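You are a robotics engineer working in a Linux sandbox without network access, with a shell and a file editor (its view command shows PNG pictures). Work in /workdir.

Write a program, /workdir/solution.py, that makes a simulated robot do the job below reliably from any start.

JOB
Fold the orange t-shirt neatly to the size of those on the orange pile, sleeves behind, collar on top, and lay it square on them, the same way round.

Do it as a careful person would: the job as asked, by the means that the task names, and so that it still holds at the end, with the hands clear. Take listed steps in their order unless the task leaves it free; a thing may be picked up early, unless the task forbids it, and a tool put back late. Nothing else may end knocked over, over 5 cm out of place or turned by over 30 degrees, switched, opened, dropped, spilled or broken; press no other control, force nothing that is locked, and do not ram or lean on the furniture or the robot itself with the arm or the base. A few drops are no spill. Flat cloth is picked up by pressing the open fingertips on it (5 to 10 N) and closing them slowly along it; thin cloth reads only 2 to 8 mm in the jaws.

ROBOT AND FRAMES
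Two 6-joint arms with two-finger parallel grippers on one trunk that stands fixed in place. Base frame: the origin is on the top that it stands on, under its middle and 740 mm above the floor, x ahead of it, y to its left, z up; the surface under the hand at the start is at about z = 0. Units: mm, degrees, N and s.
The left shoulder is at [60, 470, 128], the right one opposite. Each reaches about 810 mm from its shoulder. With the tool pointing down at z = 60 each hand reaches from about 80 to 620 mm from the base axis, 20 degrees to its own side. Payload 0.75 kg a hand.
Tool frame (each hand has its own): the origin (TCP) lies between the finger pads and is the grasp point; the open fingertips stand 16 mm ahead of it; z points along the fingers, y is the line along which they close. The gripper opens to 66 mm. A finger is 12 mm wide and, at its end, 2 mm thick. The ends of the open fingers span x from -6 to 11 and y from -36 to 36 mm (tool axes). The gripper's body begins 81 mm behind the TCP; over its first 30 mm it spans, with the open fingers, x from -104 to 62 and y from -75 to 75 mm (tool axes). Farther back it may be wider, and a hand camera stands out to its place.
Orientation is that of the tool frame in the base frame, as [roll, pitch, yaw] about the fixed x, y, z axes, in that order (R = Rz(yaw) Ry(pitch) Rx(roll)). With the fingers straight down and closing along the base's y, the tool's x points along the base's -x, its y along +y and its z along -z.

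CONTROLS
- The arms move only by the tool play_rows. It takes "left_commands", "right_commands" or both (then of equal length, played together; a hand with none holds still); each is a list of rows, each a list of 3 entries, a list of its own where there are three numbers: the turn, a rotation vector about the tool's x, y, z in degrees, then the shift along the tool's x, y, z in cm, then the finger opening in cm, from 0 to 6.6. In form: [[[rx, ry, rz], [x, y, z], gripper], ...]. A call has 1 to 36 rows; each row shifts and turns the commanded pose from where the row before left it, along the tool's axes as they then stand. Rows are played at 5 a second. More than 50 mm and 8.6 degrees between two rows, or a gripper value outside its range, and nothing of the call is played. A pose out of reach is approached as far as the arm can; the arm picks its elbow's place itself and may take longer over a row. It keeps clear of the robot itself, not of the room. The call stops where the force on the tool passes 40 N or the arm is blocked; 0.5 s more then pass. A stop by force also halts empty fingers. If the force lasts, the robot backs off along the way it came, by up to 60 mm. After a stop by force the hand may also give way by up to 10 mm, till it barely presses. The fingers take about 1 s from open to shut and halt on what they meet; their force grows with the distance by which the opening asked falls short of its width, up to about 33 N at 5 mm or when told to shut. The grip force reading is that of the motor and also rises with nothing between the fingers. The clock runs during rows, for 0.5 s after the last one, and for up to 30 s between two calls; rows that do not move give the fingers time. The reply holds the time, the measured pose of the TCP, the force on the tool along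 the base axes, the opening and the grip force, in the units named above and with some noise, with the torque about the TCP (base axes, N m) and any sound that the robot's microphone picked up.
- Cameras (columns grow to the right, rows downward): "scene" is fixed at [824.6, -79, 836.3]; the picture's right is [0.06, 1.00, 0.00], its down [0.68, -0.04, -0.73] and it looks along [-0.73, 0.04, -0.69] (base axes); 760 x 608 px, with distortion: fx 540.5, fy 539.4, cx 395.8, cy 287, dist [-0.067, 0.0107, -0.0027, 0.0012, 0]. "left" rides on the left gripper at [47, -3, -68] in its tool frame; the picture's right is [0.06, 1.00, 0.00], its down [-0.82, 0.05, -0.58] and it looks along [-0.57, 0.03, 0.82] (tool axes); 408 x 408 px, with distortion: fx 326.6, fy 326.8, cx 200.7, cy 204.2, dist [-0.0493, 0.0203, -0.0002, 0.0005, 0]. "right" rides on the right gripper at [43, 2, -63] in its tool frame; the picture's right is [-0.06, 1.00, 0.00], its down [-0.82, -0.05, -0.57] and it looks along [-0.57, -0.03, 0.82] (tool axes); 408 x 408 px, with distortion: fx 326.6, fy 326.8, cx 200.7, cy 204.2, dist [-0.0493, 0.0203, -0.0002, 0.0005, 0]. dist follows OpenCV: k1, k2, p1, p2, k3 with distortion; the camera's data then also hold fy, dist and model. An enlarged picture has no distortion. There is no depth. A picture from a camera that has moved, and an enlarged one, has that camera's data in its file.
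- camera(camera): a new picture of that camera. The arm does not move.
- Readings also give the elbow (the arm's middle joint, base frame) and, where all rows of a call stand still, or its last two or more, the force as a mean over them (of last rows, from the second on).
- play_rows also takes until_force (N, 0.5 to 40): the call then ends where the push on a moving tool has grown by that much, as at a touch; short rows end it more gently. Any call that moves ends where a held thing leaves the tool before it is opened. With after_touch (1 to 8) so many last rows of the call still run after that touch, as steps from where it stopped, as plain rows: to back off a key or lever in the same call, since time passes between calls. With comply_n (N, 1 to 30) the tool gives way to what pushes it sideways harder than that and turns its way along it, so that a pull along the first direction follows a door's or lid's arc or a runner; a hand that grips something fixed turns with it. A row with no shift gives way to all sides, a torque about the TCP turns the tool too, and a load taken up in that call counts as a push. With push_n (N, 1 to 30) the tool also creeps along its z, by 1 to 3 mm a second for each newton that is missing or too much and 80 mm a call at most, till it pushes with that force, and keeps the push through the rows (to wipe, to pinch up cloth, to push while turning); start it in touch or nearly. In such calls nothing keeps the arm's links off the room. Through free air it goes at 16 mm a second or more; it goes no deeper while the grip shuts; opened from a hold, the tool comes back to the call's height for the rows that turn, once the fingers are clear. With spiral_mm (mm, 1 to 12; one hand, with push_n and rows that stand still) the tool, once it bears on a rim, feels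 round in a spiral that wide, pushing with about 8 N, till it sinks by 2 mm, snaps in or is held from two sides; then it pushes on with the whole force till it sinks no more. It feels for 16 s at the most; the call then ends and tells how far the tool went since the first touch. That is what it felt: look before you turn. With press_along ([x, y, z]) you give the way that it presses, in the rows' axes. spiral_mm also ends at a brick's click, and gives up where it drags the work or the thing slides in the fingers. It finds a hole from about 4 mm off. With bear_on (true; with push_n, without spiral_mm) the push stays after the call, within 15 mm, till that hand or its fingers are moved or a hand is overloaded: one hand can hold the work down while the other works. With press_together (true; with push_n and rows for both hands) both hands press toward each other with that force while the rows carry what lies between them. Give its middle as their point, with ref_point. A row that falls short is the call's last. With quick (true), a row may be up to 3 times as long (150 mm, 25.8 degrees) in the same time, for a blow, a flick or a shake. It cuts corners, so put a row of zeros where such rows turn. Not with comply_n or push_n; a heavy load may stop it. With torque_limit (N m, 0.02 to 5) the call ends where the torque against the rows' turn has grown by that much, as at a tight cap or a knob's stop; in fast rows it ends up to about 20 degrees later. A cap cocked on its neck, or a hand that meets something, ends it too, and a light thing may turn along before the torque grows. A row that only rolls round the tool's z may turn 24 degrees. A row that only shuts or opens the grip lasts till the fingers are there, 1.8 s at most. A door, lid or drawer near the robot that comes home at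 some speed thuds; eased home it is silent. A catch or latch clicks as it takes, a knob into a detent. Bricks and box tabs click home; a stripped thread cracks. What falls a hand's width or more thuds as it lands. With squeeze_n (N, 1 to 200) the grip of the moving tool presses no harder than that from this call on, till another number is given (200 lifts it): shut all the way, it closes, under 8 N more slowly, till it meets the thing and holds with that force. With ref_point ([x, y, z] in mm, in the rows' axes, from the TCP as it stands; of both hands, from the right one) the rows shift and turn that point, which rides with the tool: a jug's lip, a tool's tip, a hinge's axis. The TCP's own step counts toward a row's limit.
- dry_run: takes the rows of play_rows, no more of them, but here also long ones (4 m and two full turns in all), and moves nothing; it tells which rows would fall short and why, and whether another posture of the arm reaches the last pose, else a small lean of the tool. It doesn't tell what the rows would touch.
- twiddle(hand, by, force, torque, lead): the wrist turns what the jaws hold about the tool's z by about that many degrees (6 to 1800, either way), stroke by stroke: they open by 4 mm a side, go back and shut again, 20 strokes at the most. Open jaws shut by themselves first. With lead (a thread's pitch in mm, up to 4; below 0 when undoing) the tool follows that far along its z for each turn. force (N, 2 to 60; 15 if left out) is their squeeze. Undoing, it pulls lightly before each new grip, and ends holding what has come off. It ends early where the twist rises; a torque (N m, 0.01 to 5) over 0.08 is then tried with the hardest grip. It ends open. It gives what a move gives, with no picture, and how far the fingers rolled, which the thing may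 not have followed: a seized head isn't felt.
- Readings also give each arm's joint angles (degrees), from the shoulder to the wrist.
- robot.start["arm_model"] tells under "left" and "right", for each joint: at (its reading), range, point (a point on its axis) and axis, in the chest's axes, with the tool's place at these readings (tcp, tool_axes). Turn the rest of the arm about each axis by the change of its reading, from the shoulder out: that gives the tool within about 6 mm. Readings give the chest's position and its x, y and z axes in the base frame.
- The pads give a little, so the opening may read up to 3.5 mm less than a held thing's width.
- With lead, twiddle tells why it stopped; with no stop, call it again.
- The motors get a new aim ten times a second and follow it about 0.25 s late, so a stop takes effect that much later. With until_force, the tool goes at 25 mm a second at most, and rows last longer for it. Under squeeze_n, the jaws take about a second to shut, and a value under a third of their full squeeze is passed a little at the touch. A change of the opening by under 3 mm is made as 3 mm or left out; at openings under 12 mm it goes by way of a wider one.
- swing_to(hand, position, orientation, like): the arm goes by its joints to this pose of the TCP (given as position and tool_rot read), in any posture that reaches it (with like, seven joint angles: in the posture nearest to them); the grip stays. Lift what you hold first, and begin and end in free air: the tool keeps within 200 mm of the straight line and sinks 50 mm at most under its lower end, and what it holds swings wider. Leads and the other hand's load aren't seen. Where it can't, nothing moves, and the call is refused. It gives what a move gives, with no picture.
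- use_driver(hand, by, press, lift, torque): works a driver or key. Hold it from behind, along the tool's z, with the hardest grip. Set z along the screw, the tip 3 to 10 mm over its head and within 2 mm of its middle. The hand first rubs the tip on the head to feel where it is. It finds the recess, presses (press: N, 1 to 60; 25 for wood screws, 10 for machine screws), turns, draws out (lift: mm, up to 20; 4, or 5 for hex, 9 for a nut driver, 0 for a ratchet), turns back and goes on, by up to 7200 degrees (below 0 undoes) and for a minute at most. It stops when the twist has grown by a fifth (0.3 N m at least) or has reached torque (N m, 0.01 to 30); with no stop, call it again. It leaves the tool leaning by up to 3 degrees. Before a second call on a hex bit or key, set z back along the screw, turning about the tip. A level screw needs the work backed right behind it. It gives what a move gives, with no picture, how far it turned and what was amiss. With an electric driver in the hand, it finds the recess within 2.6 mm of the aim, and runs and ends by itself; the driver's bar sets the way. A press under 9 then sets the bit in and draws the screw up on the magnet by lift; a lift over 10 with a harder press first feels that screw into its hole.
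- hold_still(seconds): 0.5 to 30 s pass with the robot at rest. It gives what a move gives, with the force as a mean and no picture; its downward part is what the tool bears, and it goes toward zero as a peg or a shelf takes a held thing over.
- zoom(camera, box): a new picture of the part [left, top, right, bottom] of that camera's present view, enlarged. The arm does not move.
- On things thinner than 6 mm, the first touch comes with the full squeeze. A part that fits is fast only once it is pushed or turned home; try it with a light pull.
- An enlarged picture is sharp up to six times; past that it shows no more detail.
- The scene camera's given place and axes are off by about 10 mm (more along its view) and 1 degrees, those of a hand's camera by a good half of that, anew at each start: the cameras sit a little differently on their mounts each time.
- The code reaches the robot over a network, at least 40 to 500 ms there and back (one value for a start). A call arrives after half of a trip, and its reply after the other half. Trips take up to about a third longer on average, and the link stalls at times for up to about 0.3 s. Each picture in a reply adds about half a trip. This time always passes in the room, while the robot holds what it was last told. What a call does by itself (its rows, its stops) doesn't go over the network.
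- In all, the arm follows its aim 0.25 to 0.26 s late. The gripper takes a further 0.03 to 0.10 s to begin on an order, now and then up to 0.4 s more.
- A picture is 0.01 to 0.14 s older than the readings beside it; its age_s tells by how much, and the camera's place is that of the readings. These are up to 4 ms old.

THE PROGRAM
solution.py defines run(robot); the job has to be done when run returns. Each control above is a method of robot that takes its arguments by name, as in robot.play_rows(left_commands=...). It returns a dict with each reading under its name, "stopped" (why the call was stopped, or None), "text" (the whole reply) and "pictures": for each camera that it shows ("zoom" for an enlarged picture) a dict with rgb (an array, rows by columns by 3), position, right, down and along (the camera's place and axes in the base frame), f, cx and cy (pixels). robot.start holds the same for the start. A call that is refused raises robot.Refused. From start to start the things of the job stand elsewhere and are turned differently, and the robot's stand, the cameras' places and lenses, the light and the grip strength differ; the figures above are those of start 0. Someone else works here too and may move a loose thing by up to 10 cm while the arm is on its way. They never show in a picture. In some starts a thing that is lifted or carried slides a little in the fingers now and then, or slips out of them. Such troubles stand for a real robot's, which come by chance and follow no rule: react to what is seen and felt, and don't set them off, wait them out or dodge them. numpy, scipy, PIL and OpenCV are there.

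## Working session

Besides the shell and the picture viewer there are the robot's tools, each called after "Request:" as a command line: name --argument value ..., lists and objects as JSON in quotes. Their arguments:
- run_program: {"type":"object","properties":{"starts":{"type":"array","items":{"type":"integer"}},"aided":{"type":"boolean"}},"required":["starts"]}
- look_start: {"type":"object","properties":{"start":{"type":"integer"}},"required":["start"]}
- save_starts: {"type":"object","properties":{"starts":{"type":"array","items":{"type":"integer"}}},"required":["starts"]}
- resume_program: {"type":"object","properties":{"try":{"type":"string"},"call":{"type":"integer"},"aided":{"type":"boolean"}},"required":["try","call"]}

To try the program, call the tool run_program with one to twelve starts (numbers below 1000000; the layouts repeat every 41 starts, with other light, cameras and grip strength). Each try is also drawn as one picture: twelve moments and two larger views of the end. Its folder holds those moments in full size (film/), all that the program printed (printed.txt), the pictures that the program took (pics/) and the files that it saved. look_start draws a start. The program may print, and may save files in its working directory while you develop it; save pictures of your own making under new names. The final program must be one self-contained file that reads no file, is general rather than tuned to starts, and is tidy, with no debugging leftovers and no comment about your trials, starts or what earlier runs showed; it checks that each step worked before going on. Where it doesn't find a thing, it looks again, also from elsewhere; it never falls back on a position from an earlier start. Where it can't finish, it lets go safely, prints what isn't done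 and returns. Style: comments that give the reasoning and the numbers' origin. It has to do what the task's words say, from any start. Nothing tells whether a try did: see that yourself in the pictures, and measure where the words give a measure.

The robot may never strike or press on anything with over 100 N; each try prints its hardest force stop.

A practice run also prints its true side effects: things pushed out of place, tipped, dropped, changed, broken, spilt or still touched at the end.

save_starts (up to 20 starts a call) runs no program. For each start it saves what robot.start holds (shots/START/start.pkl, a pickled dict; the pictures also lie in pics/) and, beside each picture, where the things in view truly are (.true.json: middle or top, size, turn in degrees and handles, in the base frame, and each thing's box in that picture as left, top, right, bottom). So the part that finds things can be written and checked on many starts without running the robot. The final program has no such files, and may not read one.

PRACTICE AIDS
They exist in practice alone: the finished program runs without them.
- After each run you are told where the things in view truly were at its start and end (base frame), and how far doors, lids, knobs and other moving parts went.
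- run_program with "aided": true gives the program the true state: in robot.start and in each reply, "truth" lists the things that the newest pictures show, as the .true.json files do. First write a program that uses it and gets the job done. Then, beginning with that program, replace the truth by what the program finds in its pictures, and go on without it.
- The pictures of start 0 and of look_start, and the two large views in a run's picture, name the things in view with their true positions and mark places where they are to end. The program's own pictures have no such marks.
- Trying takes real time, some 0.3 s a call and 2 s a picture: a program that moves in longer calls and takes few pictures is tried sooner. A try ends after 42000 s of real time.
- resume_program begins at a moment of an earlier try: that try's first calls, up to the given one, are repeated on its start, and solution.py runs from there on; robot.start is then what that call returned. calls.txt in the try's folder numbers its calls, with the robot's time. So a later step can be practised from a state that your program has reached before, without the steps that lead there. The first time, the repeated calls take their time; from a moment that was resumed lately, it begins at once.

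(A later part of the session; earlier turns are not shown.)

View /tmp/a.png

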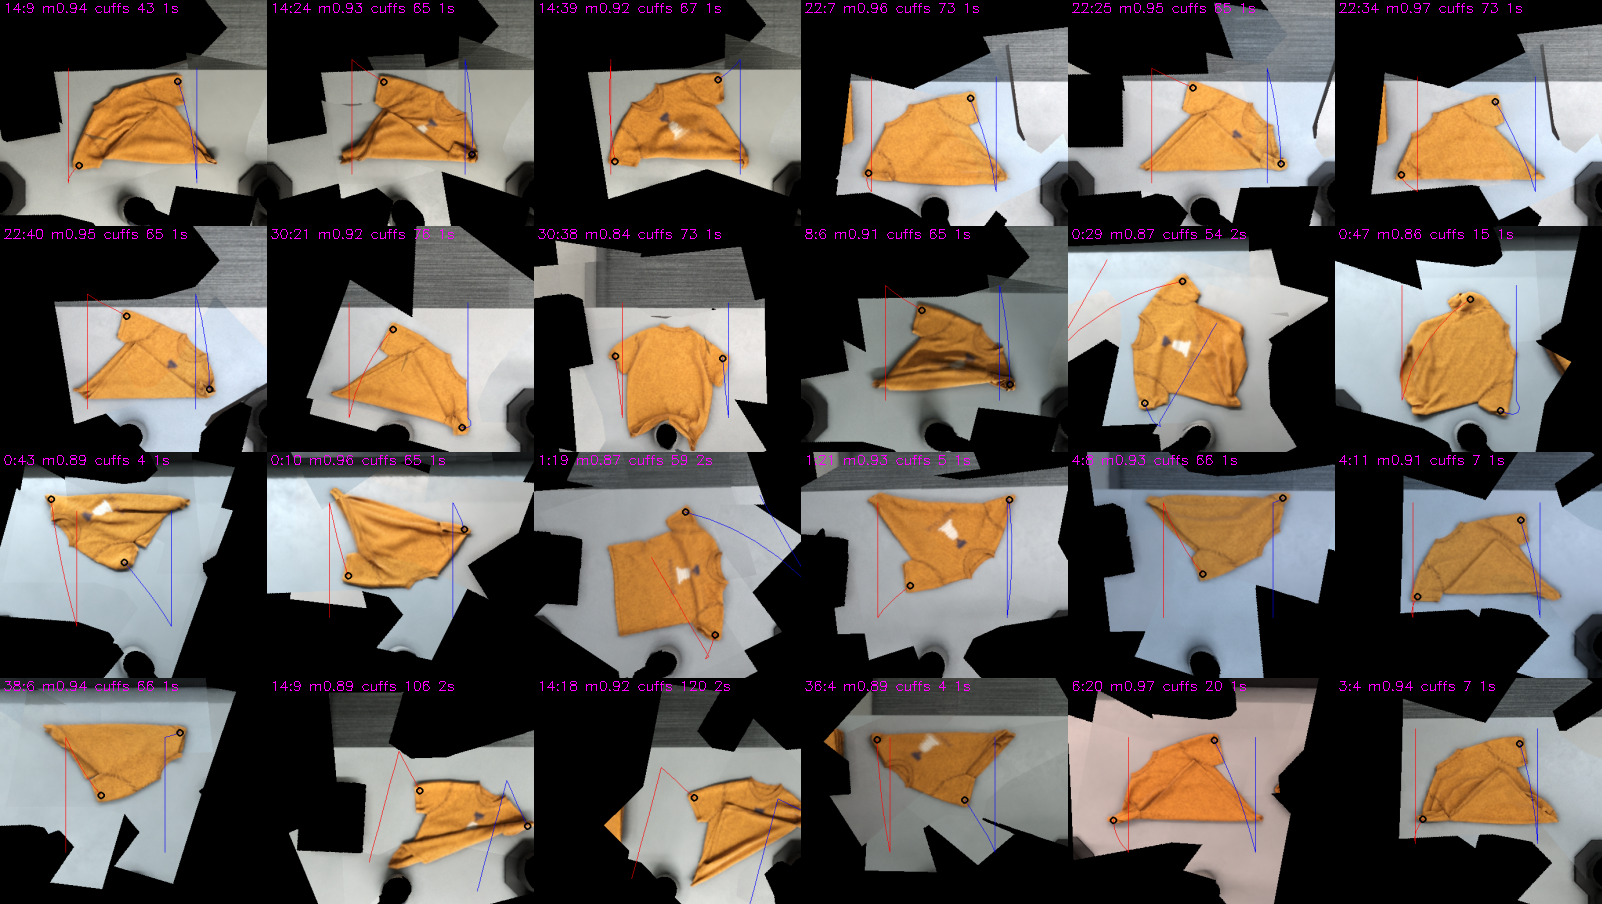

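```bash
cd /workdir/dev; wc -l k.py v.py c.py y.py p.py s.py a.py g.py f.py u.py w.py m.py; cat f.py
```

```text
   328 k.py
   199 v.py
    82 c.py
   110 y.py
   143 p.py
   122 s.py
   297 a.py
   205 g.py
   164 f.py
   146 u.py
   102 w.py
   514 m.py
  2412 total


# ---------------------------------------------------------------------------
# Folding
# ---------------------------------------------------------------------------

SLEEVE_X = 318.0  # where along the pattern the sleeves are pinched
HEM_BITE = 24.0   # and how far from the hem the sides are; farther in, the corner flops back
# The side folds taper toward the hem. That gives the flaps there enough cloth to stay down,
# and makes up for the width that the cross fold squeezes out of them.
HEM_TAPER = 8.0
SIDE_SPARE = 2.0   # the side folds lie this far beyond the pile's half width
STICKS_OUT = 22.0  # a smaller flap does not stay down when it is turned over
SIDE_LOOP, CROSS_LOOP = 33.0, 14.0  # cloth that the round of a fold and the pinched ridge take up
SHOULDER_X, SHOULDER_Y = 425.0, 68.0  # the cross fold's grips hold both the shoulder and the sleeve's flap
COLLAR_EXTRA = 20.0                 # the collar's tips stand out beyond the shoulders
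FOLD_X = 310.0                      # any nearer, and the hands could not lay the collar down beside the pole
# The arcs of the folds: part of the way, height as a part of the flap's length, part of the last tilt.
# A side goes over high, so that it hangs and does not shove the shirt.
SIDE_ARC = ((0, 0.3, 0), (0.2, 0.7, 0), (0.5, 0.87, 0.3), (0.8, 0.62, 0.7), (1.04, 0.2, 1), (1, 0, 1))
# The collar's half is let down hanging straight. If it leaned over, the sleeves would swing open under it.
CROSS_ARC = ((0.25, 0.52, 0), (0.5, 0.95, 0.2), (0.65, 0.7, 0.3), (0.8, 0.42, 0.5), (0.93, 0.17, 1), (1.02, 0.08, 1), (1, 0, 1))
# Drawing the strip in: by how much it comes, reckoned for a hanging chain, if its hem's grips go to this x and z.
DRAW_IN, DRAW_Y = np.array([[30, 68, 30], [50, 60, 70], [88, 46, 120], [122, 34, 160]], float), 69.0


def fold_place(room):
    """Where both hands reach all of the flat shirt: straight ahead, hem near, the collar on the table."""
    return Lie(np.clip(room.far_edge - NECK_SIDE[0] - 6, 85, 122) + PATTERN_MIDDLE[0], 0.0, 0.0)


def edge_at(mask, start, direction):
    """How far from start the mask ends along direction."""
    steps = np.arange(0.0, 320)
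    return steps[map_value(mask, start + steps[:, None] * direction) > 0.5].max(initial=0)


def side_edges(lie, mask, side, stations):
    """How far the shirt reaches to one side of its middle line at these x of the pattern."""
    return np.array([edge_at(mask, lie.unfolded(np.array([x, 0.0])), side * left_of(lie.up)) for x in stations])


def tracked(lie, mask, open_sides, far_edge):
    """The pattern's place from the parts of the outline that no fold has changed."""
    points = outline(mask)
    collar_shows = lie.unfolded(NECK)[0] < far_edge
    numbers = before = np.r_[lie.origin, lie.angle]
    for tolerance in (12, 5, 3):
        x, y = Lie(*numbers).on_pattern(points).T
        use = (x > 370) & (np.abs(y) < 72) & collar_shows
        for side in open_sides:
            use |= (x > 45) & (x < 225) & (side * y > 0)
        if use.sum() < 30:
            break

        def misfit(n):
            # Where the collar or the sides are missing, the hem is taken to have stayed in what they would tell.
            hem_moved = Lie(*before).on_pattern(Lie(*n).unfolded(np.zeros(2)))
            return np.r_[Lie(*n).outline_distance(points[use]), np.repeat(hem_moved, [20 * (not collar_shows), 20 * (not open_sides)])]
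        numbers = least_squares(misfit, numbers, loss='cauchy', f_scale=tolerance, x_scale=(1, 1, 0.3)).x
    return Lie(*numbers)


def along_strip(lie, mask):
    """The Lie moved onto the middle line of the strip that the side folds have left."""
    stations = np.arange(130.0, 380, 20)
    left, right = (side_edges(lie, mask, side, stations) for side in (1, -1))
    whole = left + right > 150
    if whole.sum() < 5:
        return lie
    slope, offset = np.polyfit(stations[whole] - PATTERN_MIDDLE[0], (left - right)[whole] / 2, 1)
    return Lie(*(lie.origin + offset * left_of(lie.up)), lie.angle + np.degrees(np.arctan(slope)))


def shoulder_ends(lie, mask):
    """The x on the pattern at which the strip ends, on the lines of the cross fold's two grips."""
    return np.array([200 + edge_at(mask, lie.unfolded(np.array([200.0, side * SHOULDER_Y])), lie.up) for side in (1, -1)])


def fold_way(edge, goal, inward, bite, opening, arc, land, last_tilt):
    """The way that turns the cloth's edge over from edge to goal. The inner finger bites this far
    in from the edge and the outer one stands on the table, so little cloth is gathered.
    The fingers end at the height land, pointing back at the fold, as the cloth runs."""
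    start, end = edge + bite * inward, goal - bite * inward
    free = distance(start, end) / 2 + 5
    rows = [[*(start - opening / 2 * inward), 0, 0]]
    rows += [[*(start + part * (end - start)), land + height * free, swing * last_tilt] for part, height, swing in arc]
    return np.array([[x, y, z, heading(inward) - 90, 0, tilt] for x, y, z, tilt in rows])


def side_way(lie, side, x, reach, goal, last_tilt):
    """The way for the edge at x of the pattern, from reach to goal beside the middle line."""
    edge, landing = lie.unfolded(np.array([[x, side * reach], [x, side * goal]]))
    return fold_way(edge, landing, -side * left_of(lie.up), 25.0, 36.0, SIDE_ARC, 14.0, last_tilt)


def plan_side_fold(lie, side, grips, pile):
    """One or both hands turn a side over. grips: (x, reach, goal) for each, the hem's first."""
    options = []
    for tilt in (-50.0, -25.0, 0.0):
        ways = [side_way(lie, side, *grip, tilt if grip[0] > 150 else -45.0) for grip in grips]
        # The far hand comes across to the hem, which it only reaches with its jaws askew.
        options += [Carry(dict(zip(hands, ways)), 36.0, 22.0, (0, 25, -25, 45, -45), boxes=[(pile,)])
                    for hands in (HANDS, HANDS[::-1])]
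        for carry in options[-2:]:
            carry.strain += (50 + tilt) / 500
    return easiest(options)


def cross_fold_x(length):
    """Where on the pattern to fold across, for the collar's half to come out this long."""
    return NECK_SIDE[0] - length - COLLAR_EXTRA - CROSS_LOOP


def tow_for(lie, length):
    """By how much the strip has to be drawn away from the robot before it is folded across."""
    return max(FOLD_X - lie.unfolded(np.array([cross_fold_x(length), 0.0]))[0], 0) * lie.up


def side_by_side(ways, opening, pace, pile):
    """The Carry for two ways across the strip. The hands are wider than the grips are apart,
    so their fingers lean toward each other. A lean that had to change on the way would twist the cloth."""
    for way, opposite in zip(ways, ways[::-1]):
        way[:, 4] = np.sign(toward(way[0, 3]) @ (opposite - way)[0, :2])
    for give, skews, leans in ((9.0, (0,), (30, 38, 46)), (16.0, (0,), (38, 46, 54)), (30.0, (0, 20, -20), (38, 46))):
        for lean, hands in product(leans, (HANDS, HANDS[::-1])):
            carry = Carry({hand: way * [1, 1, 1, 1, lean, 1] for hand, way in zip(hands, ways)},
                          opening, pace, skews, give=give, boxes=[(pile,)])
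            if carry.possible:
                return carry
    return None


def plan_draw_in(lie, mask, by, pile):
    """Both hands draw the strip this far toward the robot by its hem. The pole is in the way,
    so the hem goes up along it, and is let down again with the slack in a wave."""
    x, z = (np.interp(by, DRAW_IN[:, 0], column) for column in DRAW_IN.T[1:])
    ways = []
    for side in (1, -1):
        inside = lie.unfolded(np.array([100.0, side * DRAW_Y]))
        grip = inside - (edge_at(mask, inside, -lie.up) - HEM_GRIP[0]) * lie.up
        rows = [[*grip, 0], [*grip, 24], [x, side * DRAW_Y, z], [DRAW_IN[0, 1], side * DRAW_Y, DRAW_IN[0, 2]]]
        ways.append(np.array([[*row, lie.angle + 90, 0, 0] for row in rows]))
    return side_by_side(ways, HEM_OPENING, 18.0, pile)


def plan_cross_fold(lie, ends, pile):
    """Both hands turn the shoulders, which end at these x of the pattern, over onto the hem."""
    fold, tow = cross_fold_x(pile.length), tow_for(lie, pile.length)
    ways = []
    for x, side in zip(ends, (1, -1)):
        edge, goal = lie.unfolded(np.array([[x, side * SHOULDER_Y], [2 * fold + CROSS_LOOP - x, side * SHOULDER_Y]]))
        way = fold_way(edge + tow, goal + tow, -lie.up, 38.0, 44.0, CROSS_ARC, 22.0, -40.0)[[0, *range(len(CROSS_ARC) + 1)]]
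        # The pinch itself draws the cloth on by some 14 mm, which the tow need not.
        way[0, :2] -= tow
        way[1, :3] += [*(-14 * lie.up), 20]
        ways.append(way)
    return side_by_side(ways, 44.0, 30.0, pile)


def folded_at(lie, pile):
    """Where the folded shirt will lie."""
    middle = lie.unfolded(np.array([cross_fold_x(pile.length) - pile.length / 2, 0.0])) + tow_for(lie, pile.length)
    return Stack(middle, -lie.up, pile.width, pile.length, FOLDED_TOP)
```

```bash
cd /workdir/dev; cat m.py
```

```text
# ---------------------------------------------------------------------------
# The job
# ---------------------------------------------------------------------------

PILE_TOP = 42.0
FOLDED_Z, FOLDED_TOP = 15.0, 36.0  # the height of a folded shirt's outline, and of its top
FLAT_ENOUGH = 24.0                 # mm of flaws that the folds hide
SIZE_MM, STRAY_MM = 20.0, 14.0     # the job allows 25 mm for size and edges and 15 for what sticks out
ROUNDED = 6.0                      # seen from above, the pile's rounded edges make it this much too small
HOME_MM, HOME_DEGREES = 20.0, 9.0  # the pile is back in its place; well inside what the job allows
WORN = {'hem': 4, 'across': 3, 'cuffs': 3, 'front': 2, 'ends': 4, 'apex': 3, 'missed': 3}  # lays of a kind in vain
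PILE_SPARE = 220.0                 # the table goes on this far beyond the middle of a pile
ROUNDS, GRIPS = 6, 70              # how often the folding is begun, and cloth is gripped, at the most


class GiveUp(Exception):
    """The job cannot be finished."""


class Misfolded(Exception):
    """The shirt has to be spread anew."""


class Job:
    def __init__(self, robot):
        self.arms = Arms(robot)
        self.eyes = Eyes(robot, self.arms)
        self.folds = Folds()
        self.pile = self.room = self.far_edge = None
        self.home = None               # where the pile lay before it was first pushed
        self.table = self.mask = None  # the newest map of the shirt, and where it covers the table, if it does
        self.grips_left = GRIPS
        self.looks = 0  #D

    # --- Finding things

    def survey(self):
        """A map of all the table in front of the robot."""
        x, y = GRID[..., 0], GRID[..., 1]
        front = (x > 0) & (x < 700) & (np.abs(y) < 520) & (TO_ROBOT > 30)
        self.arms.go_park()
        table = TableMap([self.eyes.take('scene')], z=FEATURE_Z)
        return self.eyes.fill(table, lambda seen: front | grown(seen.orange, 30), 8)

    def calibrate(self):
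        """Finds the joints' and cameras' errors from many views of the cloth, then the pile and the
        table's edge. Returns the shirt's outline."""
        for seed in range(4):
            table = self.survey()
            centres = [middle_of(mask) for mask in pieces(table.orange, neck=35)]
            views = list(table.views)
            for hand in HANDS if centres else ():
                self.arms.go_park(other(hand))
                views += self.eyes.varied_views(hand, centres, 9 + 2 * seed, 7 * seed)
            pairs = matched_rays(views, centres)
            if not pairs:
                continue
            errors, gaps = fit_errors(views, pairs)
            log('calibrated', len(gaps), np.median(gaps), errors)  #D
            # A good fit has thousands of pairs of rays, which meet within a millimetre.
            if len(gaps) < 600 or np.median(gaps) > 1.5:
                continue
            self.eyes.errors = errors
            self.arms.offset = {hand: errors[hand][:6] for hand in HANDS}
            views = [view.correct(errors) for view in views]
            pile, others = find_pile(TableMap(views, z=FEATURE_Z))
            if pile and others:
                self.far_edge = TableMap(views, z=0.0).far_edge()
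                pile.top = PILE_TOP
                self.set_pile(pile)
                return outline(others[0])
        raise GiveUp('the pile and the loose shirt were not both found')

    def set_pile(self, pile):
        if self.home is None:
            FREE_Y[:] = np.percentile([*FREE_Y, pile.centre[1] + np.sign(pile.centre[1]) * (PILE_SPARE + WALL_GAP)], [0, 100])
        self.pile, self.room = pile, Room(pile, self.far_edge)
        log('pile', pile.pose, '%.0f x %.0f' % (pile.width, pile.length), 'edge', self.far_edge, self.true_pile())  #D

    def true_pile(self):  #D
        return [np.array([*t['centre'][:2], wrap(t['yaw'] + 90.0)]) for t in self.arms.reply.get('truth', []) if 'folded' in t['name']]  #D

    def see_stack(self, expected, shirt=None):
        """The stack that is nearest to where it is expected, and its mask. shirt: a mask to leave out."""
        near = polygon_mask(expected.corners(margin=30))
        off_shirt = np.ones_like(near) if shirt is None else ~grown(shirt, 8)
        self.arms.go_park()
        table = TableMap(z=expected.top - 10)
        for region, squarest in ((near, 0.7), (self.room.to_edge > 0, 0.7), (near, 0.0)):
            self.eyes.fill(table, lambda seen: (region | grown(seen.orange & off_shirt, 20)) & (TO_ROBOT > 20), 4)
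            found = [mask for mask in pieces(table.orange & off_shirt, neck=35) if squareness(mask) > squarest]
            if found:
                self.note('pile', table, centre=expected.centre)  #D
                mask = closed(min(found, key=lambda mask: distance(middle_of(mask), expected.centre)))
                shown = print_place(table, mask)
                return Stack.around(mask, shown[1] if shown else expected.up, expected.top), mask
        raise GiveUp('the pile is not to be seen')

    def measure_pile(self, expected):
        """Finds the pile anew, from straight above."""
        seen, _ = self.see_stack(expected, self.mask)
        log('  seen', seen.pose, '%.0f x %.0f' % (seen.width, seen.length), 'expected', expected.pose)  #D
        self.set_pile(seen if self.home is None else expected.at(seen.pose))

    def note(self, tag, table, **more):  #D
        self.looks += 1  #D
        dump('look%02d' % self.looks, dict(views=[v.__dict__ for v in table.views], pile=self.pile.__dict__, home=self.home and self.home.__dict__, free=FREE_Y, edge=self.far_edge, errors=self.eyes.errors, truth=self.arms.reply.get('truth'), commanded=self.arms.commanded, clock=self.arms.reply['clock'], marks=getattr(self, 'marks', []), tag=tag, z=table.z, **more))  #D
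        log('LOOK', self.looks, tag, len(table.views), 't', self.arms.reply['clock'], time.strftime('%H:%M'), [(t['centre'], t.get('top_z'), t.get('lies_open')) for t in self.arms.reply.get('truth', []) if 'neck' in t])  #D

    def find_shirt(self, expected, z=CLOTH_Z):
        """Maps the shirt, which is expected round these points of the table. Tells whether it was seen."""
        near = grown(hull_of(expected), 20)
        off_pile = ~polygon_mask(self.pile.corners(margin=14))
        free = (self.room.to_things > 10) & (self.room.to_edge > -40)
        self.arms.go_park()
        table = TableMap(z=z, pile=self.pile)
        for region in (near, free):
            self.eyes.fill(table, lambda seen: free & (region | grown(seen.orange & off_pile, 30)), 6)
            if found := pieces(table.orange & off_pile):
                self.table, self.mask = table, found[0]
                self.note(getattr(self, 'tag', ''), table)  #D
                return True
        return False

    def look(self, expected, z=CLOTH_Z):
        if not self.find_shirt(expected, z):
            raise GiveUp('the shirt is not to be seen')

    # --- Handling

    def attempt(self, moves, carry):
        """Runs moves, which grip, carry and let go; lets go whatever happens. Tells whether all went as planned."""
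        self.grips_left -= 1
        if self.grips_left < 0:
            raise GiveUp('too many tries')
        log('CARRY', self.tag, '%.2f' % carry.strain, {h: (w[0, :4], w[-1, :4]) for h, w in carry.ways.items()})  #D
        self.marks = [w[i, :2] for w in carry.ways.values() for i in (0, -1)]  #D
        try:
            moves(self.arms, carry)
            return True
        except Blocked as trouble:
            log('BLOCKED', trouble)  #D
            release(self.arms, list(carry.paths), min(carry.opening - 16, 40))
            return False

    def carry_out(self, carry, z=CLOTH_Z):
        """Pinches, carries, lets go and looks."""
        done = self.attempt(pinch_and_carry, carry)
        self.look(carry.footprint if done and carry.footprint is not None else outline(self.mask), z)
        return done

    # --- The pile

    def slide_pile(self, arrived, plan_haul, most):
        """Pushes the pile, and looks after each push, until arrived(pile). Tells whether it did."""
        if self.home is None and not arrived(self.pile):
            # Someone may have moved it since it was found; its place is where it lies now.
            self.measure_pile(self.pile)
        haul = None
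        for _ in range(most):
            if arrived(self.pile):
                return True
            self.home = self.home or self.pile
            t0 = time.time()  #D
            haul = haul or plan_haul()
            carry = haul.next_push(self.pile)
            log('PUSH', carry and list(carry.paths), '%.1f s' % (time.time() - t0))  #D
            if carry is None:
                return False
            try:
                push(self.arms, carry)
            except Blocked as trouble:
                log('BLOCKED', trouble)  #D
                let_go(self.arms, list(carry.paths), FULLY_OPEN)
            self.measure_pile(self.pile.at(carry.leads_to))
        return arrived(self.pile)

    def off_home(self, poses):
        """Below 1 where the pile is back in its place."""
        return np.maximum(distance(poses[..., :2], self.home.centre) / HOME_MM,
                          np.abs(wrap(poses[..., 2] - self.home.pose[2])) / HOME_DEGREES)

    def haul_home(self, shirt=None):
        return Haul(self.room, self.pile, shirt, lambda poses: np.where(self.off_home(poses) < 0.9, self.off_home(poses), np.inf))

    def haul_to(self, stack):
        """To where the folded shirt can be laid on the pile, with the way home in mind."""
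        home = self.haul_home()
        return Haul(self.room, self.pile, stack, lambda poses: transfer_costs(stack, self.pile, poses) + home.remaining(poses) / 2)

    def make_room(self):
        """Slides the pile off the place where the shirt is to lie flat."""
        place = fold_place(self.room)
        to_shirt = signed_distance(hull_of(place.unfolded(PATTERN)))

        def gaps(poses):
            return map_value(to_shirt, placed(self.pile.rim(), poses[..., :2], directions_of(poses[..., 2]))).min(-1)

        def haul_aside():
            onward = self.haul_to(folded_at(place, self.pile))
            return Haul(self.room, self.pile, box_round(self.mask), lambda poses: np.where(
                gaps(poses) > 24, onward.remaining(poses) + np.maximum(60 - gaps(poses), 0) / 40, np.inf))

        self.slide_pile(lambda pile: gaps(pile.pose) > 14, haul_aside, most=8)

    def return_pile(self):
        if self.home is None:
            return
        self.slide_pile(lambda pile: self.off_home(pile.pose) < 1.25, lambda: self.haul_home(box_round(self.mask)), most=18)
        log('  HOME', '%.2f' % self.off_home(self.pile.pose), self.home.pose, self.pile.pose)  #D
        if self.off_home(self.pile.pose) > 2:
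            raise GiveUp('the pile is not back in its place')

    # --- Spreading

    def spread(self):
        """Lays the shirt out until it is flat, front down and where it can be folded. Returns how it lies."""
        last, kinds = None, []
        while True:
            self.make_room()
            marks = [middle_of(mark) if area(mark) > least else None
                     for mark, least in zip(print_marks(self.table, self.mask), (400, 150))]
            kind = kinds[-1] if kinds else None
            if kind == 'hem':
                place = fold_place(self.room)
                flat = tracked(fit_lie(self.mask, [[*place.origin, place.angle]], self.far_edge), self.mask, (1, -1), self.far_edge)
                log('  flat? flaws %.0f' % flaws(flat, self.mask, self.far_edge), flat.unfolded(np.zeros(2)), flat.angle, marks)  #D
                if marks[0] is not None:
                    last.side = -last.side
                elif flaws(flat, self.mask, self.far_edge) < FLAT_ENOUGH:
                    return flat
            # What has been tried again and again is left out, so that the shirt gets hung up anew.
            worn = {each for each, most in WORN.items() if kinds.count(each) >= most}
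            carry = None
            if not worn:
                lie = self.folds.lie(self.mask)
                front = facing(lie, marks, kind in ('cuffs', 'hem', 'across'))
                log('  area %.0f match %.2f front %d marks %s' % (area(self.mask) / 1000, lie.match, front, marks))  #D
                # What two lays by the hem have not smoothed is a fold in the hem itself.
                by_hem = kinds[-2:] != ['hem', 'hem']
                if by_hem and kind in ('hem', 'across'):
                    carry = self.lay_by_hem(self.hem_again(last), last.side)
                if not carry and lie.match > 0.84:
                    corners = by_hem and self.corner_grips(lie, [(HEM, HEM_GRIP, 1), (HEM, HEM_GRIP, -1)], within=60)
                    carry = self.lay_by_hem(corners, front) or self.lay_by_cuffs(lie, front) or self.lay_by_diagonal(lie)
                if not carry and kind == 'ends':
                    carry = self.lay_by_apex()
                if not carry and kinds:
                    carry = self.lay_by_ends()
            if not carry:
                carry, kinds = self.hang(last if kind == 'hang' else None), []
            self.tag = carry.kind  #D
            kinds.append(carry.kind if self.carry_out(carry) else 'missed')
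            last = carry

    def hem_again(self, last):
        """The grips at the hem's corners, which the last lay has left on top and in front; None if they are not there."""
        grips = []
        for released, opposite in zip(last.released, last.released[::-1]):
            aside = unit(released - opposite)
            outward = unit(last.direction + aside)
            corner = corner_near(self.mask, released + 24 * outward, outward)
            if distance(corner, released) > 70:
                return None
            grips.append(corner - HEM_GRIP[0] * last.direction - (HEM - HEM_GRIP)[1] * aside)
        return grips

    def lay_by_hem(self, grips, side):
        """side: toward which side of the grips' line the hands must lead for the front to end down."""
        if not grips:
            return None
        lays = Lays(self.room, grips, 2 * HEM_GRIP[1] + 6, HEM_DROP, (side,), HEM_OPENING)
        return named('hem', lays.onto(fold_place(self.room))) or named('across', lays.crosswise())

    def corner_grips(self, lie, corners, within=np.inf):
        """The grips at two corners of the pattern, each given as (corner, grip, side); None unless both
        lie free and are seen within so many mm of their places."""
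        found = [corner_grip(lie, self.mask, mirrored(corner, side), mirrored(grip, side)) for corner, grip, side in corners]
        free = all(lie.is_free(mirrored(corner, side)) for corner, _, side in corners)
        return [grip for grip, _ in found] if free and all(off < within for _, off in found) else None

    def lay_by_cuffs(self, lie, front):
        """Hung by its cuffs, the shirt lets its hem's corners fall free."""
        cuffs = self.corner_grips(lie, [(CUFF_TOP, CUFF_GRIP, 1), (CUFF_TOP, CUFF_GRIP, -1)])
        if cuffs is None:
            return None
        # Where a cuff is folded back onto its shoulder, the end of that fold is the better grip.
        ends = [tip_near(self.mask, end)[0] for end in farthest_pair(self.mask)]
        choices = [[cuff] + [end for end in ends if distance(end, cuff) < 130] for cuff in cuffs]
        cuffs = max(product(*choices), key=lambda pair: min(lie.span(pair), 400))
        span = min(lie.span(cuffs), 2 * CUFF_GRIP[1]) - 4
        carry = named('cuffs', Lays(self.room, cuffs, span, CUFF_DROP, (-front,)).anywhere(hem_turn=0))
        if carry and carry.strain < CROWDED:
            return carry
        # Front up is the second choice, since the next lay then leaves the hem's very edge turned over.
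        return easiest([carry, named('front', Lays(self.room, cuffs, span, CUFF_DROP, (front,)).anywhere(hem_turn=180))])

    def lay_by_diagonal(self, lie):
        """A hem corner and the far cuff bring the other cuff out."""
        for side in () if nearly_flat(self.mask) else (1, -1):
            ends = self.corner_grips(lie, [(HEM, CORNER_GRIP, side), (CUFF_TOP, CUFF_GRIP, -side)])
            if carry := ends and Lays(self.room, ends, 480.0, ENDS_DROP).anywhere():
                return named('ends', carry)
        return None

    def lay_by_ends(self):
        """Laid in a line, the shirt has a hem corner at one end and the far cuff at the other."""
        ends = farthest_pair(self.mask)
        if distance(*ends) < 455 or nearly_flat(self.mask):
            return None
        grips = [tip_near(self.mask, end)[0] for end in ends]
        apart_now = distance(*grips)
        return named('ends', Lays(self.room, grips, max(min(apart_now + 35, 485), apart_now + 5), ENDS_DROP).anywhere())

    def lay_by_apex(self):
        """Laid by its ends, the shirt is a triangle. The hem runs from the more pointed end to the apex."""
        pointed, blunt = sorted(farthest_pair(self.mask), key=lambda end: area(self.mask & (distance(GRID, end) < 110)))
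        points = outline(self.mask)
        points = points[np.abs(distance(points, pointed) - 270) < 70]
        if not len(points) or nearly_flat(self.mask):
            return None
        heights = np.abs((points - pointed) @ left_of(unit(blunt - pointed)))
        if heights.max() < 110:
            return None
        apex = points[heights.argmax()]
        # A sleeve often lies on the apex itself, so the hem is pinched a little short of it.
        grips = [tip_near(self.mask, pointed)[0], tip_near(self.mask, apex + 22 * unit(pointed - apex), 24.0)[0]]
        apart_now = distance(*grips)
        return named('apex', Lays(self.room, grips, np.clip(270, apart_now + 5, apart_now + 35), HEM_DROP).anywhere())

    def hang(self, last):
        """Hangs the shirt up by what stands out most; after such a lay that is the end that trailed."""
        points = outline(self.mask)[::4]
        points = points[self.room.can_pinch(points.T)]
        away_from = next(iter(last.ways.values()))[-1, :2] if last else middle_of(self.mask)
        tried = []
        for point in points[np.argsort(-distance(points, away_from))]:
            if all(distance(point, earlier) > 50 for earlier in tried):
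                tried.append(point)
                if carry := plan_line(self.room, *tip_near(self.mask, point)):
                    return named('hang', carry)
        raise GiveUp('the shirt is out of reach')

    # --- Folding

    def fold_side(self, lie, side, open_sides, shift):
        """Folds one side onto the back, shift farther out than usual. Returns the Lie, which may have moved."""
        def line_at(x):
            return self.pile.width / 2 + SIDE_SPARE + shift - HEM_TAPER * (SLEEVE_X - x) / (SLEEVE_X - HEM_BITE)

        for _ in range(5):
            corner = lie.unfolded(np.array([120.0, side * min(side_edges(lie, self.mask, side, [120])[0] - 25, 130)]))
            hem_x = 120 - edge_at(self.mask, corner, -lie.up) + HEM_BITE
            stations = np.r_[np.arange(hem_x - 12, 235, 12), np.arange(245.0, 360, 12)]
            over = side_edges(lie, self.mask, side, stations) - line_at(stations) - np.where(stations < 150, 8, 0)
            log('  side', side, 'hem_x %.0f' % hem_x, lie.unfolded(np.zeros(2)), '%.1f' % lie.angle, 'over', over.round())  #D
            grips = []
            for part, usual in ((stations < 240, hem_x), (stations > 240, SLEEVE_X)):
                if over[part].max() > STICKS_OUT:
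                    x = usual if np.interp(usual, stations, over) > 0.6 * over[part].max() else stations[part][over[part].argmax()]
                    reach = side_edges(lie, self.mask, side, [x])[0]
                    # A small flap springs back unless it is taken well over.
                    grips.append((x, reach, min(2 * line_at(x) + SIDE_LOOP - max(reach, HEM[1] * (reach > 130)), reach - 65)))
            if not grips:
                return lie
            carry = plan_side_fold(lie, side, grips, self.pile) or plan_side_fold(lie, side, grips[-1:], self.pile)
            if carry is None:
                break
            self.tag = 'side%+d' % side  #D
            log('  grips', np.array(grips))  #D
            self.carry_out(carry)
            lie = tracked(lie, self.mask, open_sides, self.far_edge)
        raise Misfolded

    def fold(self, lie):
        """Folds both sides onto the back and the collar's half over the hem."""
        # A fold draws the shirt toward its side, so the side that is nearer to the middle goes first.
        first = -1 if lie.unfolded(np.zeros(2))[1] > 0 else 1
        lie = self.fold_side(lie, first, (-first,), 0.0)
        narrow = self.pile.width / 2 + SIDE_SPARE - np.median(side_edges(lie, self.mask, first, [250, 280, 310, 340]))
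        lie = self.fold_side(lie, -first, (), np.clip(0.7 * narrow, -10, 10))
        self.fold_across(self.draw_in(along_strip(lie, self.mask)))

    def draw_in(self, lie):
        """On a shallow table the shoulders hang over the edge, where they cannot be pinched."""
        overhang = lie.unfolded(np.array([SHOULDER_X, 0.0]))[0] - self.far_edge
        if overhang < 4:
            return lie
        carry = plan_draw_in(lie, self.mask, overhang + 2 * EDGE_GAP, self.pile)
        if carry is None:
            raise Misfolded
        self.tag = 'draw'  #D
        log('  overhang %.0f' % overhang)  #D
        self.carry_out(carry)
        moved = Lie(*(lie.origin + (shoulder_ends(lie, self.mask).mean() - SHOULDER_X) * lie.up), lie.angle)
        return tracked(moved, self.mask, (), self.far_edge)

    def fold_across(self, lie):
        for _ in range(3):
            lie = along_strip(lie, self.mask)
            ends = shoulder_ends(lie, self.mask)
            log('  shoulders', ends, lie.unfolded(np.zeros(2)), '%.1f' % lie.angle, *[side_edges(lie, self.mask, s, [50, 120, 190, 250, 300, 350, 390]) for s in (1, -1)])  #D
            # What stands out beyond the other shoulder is the collar's tip, too thin to hold.
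            ends = np.minimum(ends, min(ends.min() + 8, (self.far_edge - EDGE_GAP - lie.unfolded(np.zeros(2))[0]) / lie.up[0]))
            carry = ends.min() > SHOULDER_X - 40 and plan_cross_fold(lie, ends, self.pile)
            if not carry:
                break
            self.tag = 'cross'  #D
            carry.footprint = folded_at(lie, self.pile).corners()
            if self.carry_out(carry, FOLDED_Z):
                return
        raise Misfolded

    def folded_shirt(self, lenience):
        """The folded shirt on the table, if it is neat: of the pile's size, the print in its middle."""
        self.mask = closed(self.mask)
        stack = printed_stack(self.table, self.mask)
        if stack is None:
            raise Misfolded
        off_middle = stack.local(print_place(self.table, self.mask)[0])[1]
        misfit = np.array([stack.width - self.pile.width, stack.length - self.pile.length]) - ROUNDED
        flaw = max(np.abs([*misfit, off_middle]).max() / SIZE_MM, sticking_out(stack, self.mask) / STRAY_MM)
        log('  dark from collar end %.0f' % (stack.length / 2 - stack.local(middle_of(print_marks(self.table, self.mask)[1]))[0]))  #D
        log('  folded %.0f x %.0f sticks %.0f square %.2f flaw %.2f' % (stack.width, stack.length, sticking_out(stack, self.mask), squareness(self.mask), flaw), stack.pose, 'print', stack.local(print_place(self.table, self.mask)[0]))  #D
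        planned = folded_at(fold_place(self.room), self.pile)
        if flaw > lenience or distance(stack.corners(), planned.corners()).max() > 100:
            raise Misfolded
        stack.top = FOLDED_TOP
        return stack

    # --- Onto the pile

    def put_on_pile(self, stack, lenience):
        """Brings the pile within reach and lays the folded shirt on it. Tells whether it lies well there."""
        def planned(pile):
            return pile.gaps(pile.pose, stack) > 12 and plan_transfer(stack, self.mask, pile)

        self.measure_pile(self.pile)
        self.slide_pile(planned, partial(self.haul_to, stack), most=14)
        carry, middle = planned(self.pile), middle_of(self.mask)
        if not carry:
            raise GiveUp('the pile cannot be brought within reach of both hands')
        self.tag = 'again'  #D
        self.look(stack.corners(), FOLDED_Z)
        log('  moved', middle_of(closed(self.mask)) - middle, 'gap %.0f' % self.pile.gaps(self.pile.pose, stack))  #D
        if distance(middle_of(closed(self.mask)), middle) > 9:
            return False
        self.tag = 'transfer'  #D
        done = self.attempt(transfer, carry)
        if done:
            pat(self.arms, self.pile)
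        higher = self.pile.at(self.pile.pose)
        higher.top += FOLDED_TOP
        laid, mask = self.see_stack(higher)
        edges = np.abs(self.pile.local(laid.centre)) + np.abs([laid.length - higher.length, laid.width - higher.width]) / 2
        flaw = max(edges.max() / (SIZE_MM + 3), sticking_out(laid, mask) / (STRAY_MM + 5), abs(wrap(laid.pose[2] - higher.pose[2])) / 8)
        log('  LAID flaw %.2f %.0f x %.0f sticks %.0f' % (flaw, laid.width, laid.length, sticking_out(laid, mask)), self.pile.local(laid.centre), '%.1f' % wrap(laid.pose[2] - higher.pose[2]))  #D
        if done and flaw < lenience:
            self.mask = None
            self.set_pile(higher.at(laid.pose))
            return True
        self.home = self.home or self.pile
        if done or not self.find_shirt(np.vstack([stack.corners(), outline(mask)]), FOLDED_Z):
            self.take_off_pile()
        self.measure_pile(self.pile)
        return False

    def take_off_pile(self):
        """Lifts the shirt off the pile by a shoulder, and lays it on the table."""
        for side in (1, -1):
            shoulder = self.pile.point(np.array([self.pile.length / 2 - 45, side * 50.0]))
            if carry := plan_line(self.room, shoulder, heading(self.pile.up) + 90, self.pile.top + 8):
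                self.tag = 'off'  #D
                self.attempt(pinch_and_carry, carry)
                if self.find_shirt(carry.footprint):
                    return
        self.mask = None
        raise GiveUp('the shirt does not lie neatly on the pile')

    def fold_onto_pile(self):
        self.look(self.calibrate())
        if fold_place(self.room).unfolded(np.array([SLEEVE_X, 0.0]))[0] > self.far_edge - EDGE_GAP:
            raise GiveUp('the table is too shallow to lay the shirt flat in front of the robot')
        # In the last round a nearly neat shirt on the pile is better than none.
        for lenience in [1.0] * (ROUNDS - 1) + [1.5]:
            with suppress(Misfolded):
                self.fold(self.spread())
                while not self.put_on_pile(self.folded_shirt(lenience), lenience):
                    continue
                if lenience > 1:
                    print('The shirt is on the pile, but may not be quite neat.')
                return
            log('MISFOLDED')  #D
        raise GiveUp('the shirt would not fold neatly')


def named(kind, carry):
    if carry:
        carry.kind = kind
    return carry


def run(robot):
    job = Job(robot)
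    job.grips_left = 44  #D
    for step in (job.fold_onto_pile, job.return_pile):
        try:
            step()
        except GiveUp as reason:
            log('GIVE UP', reason)  #D
            print('Not done:', reason)
    job.arms.go_park()
```

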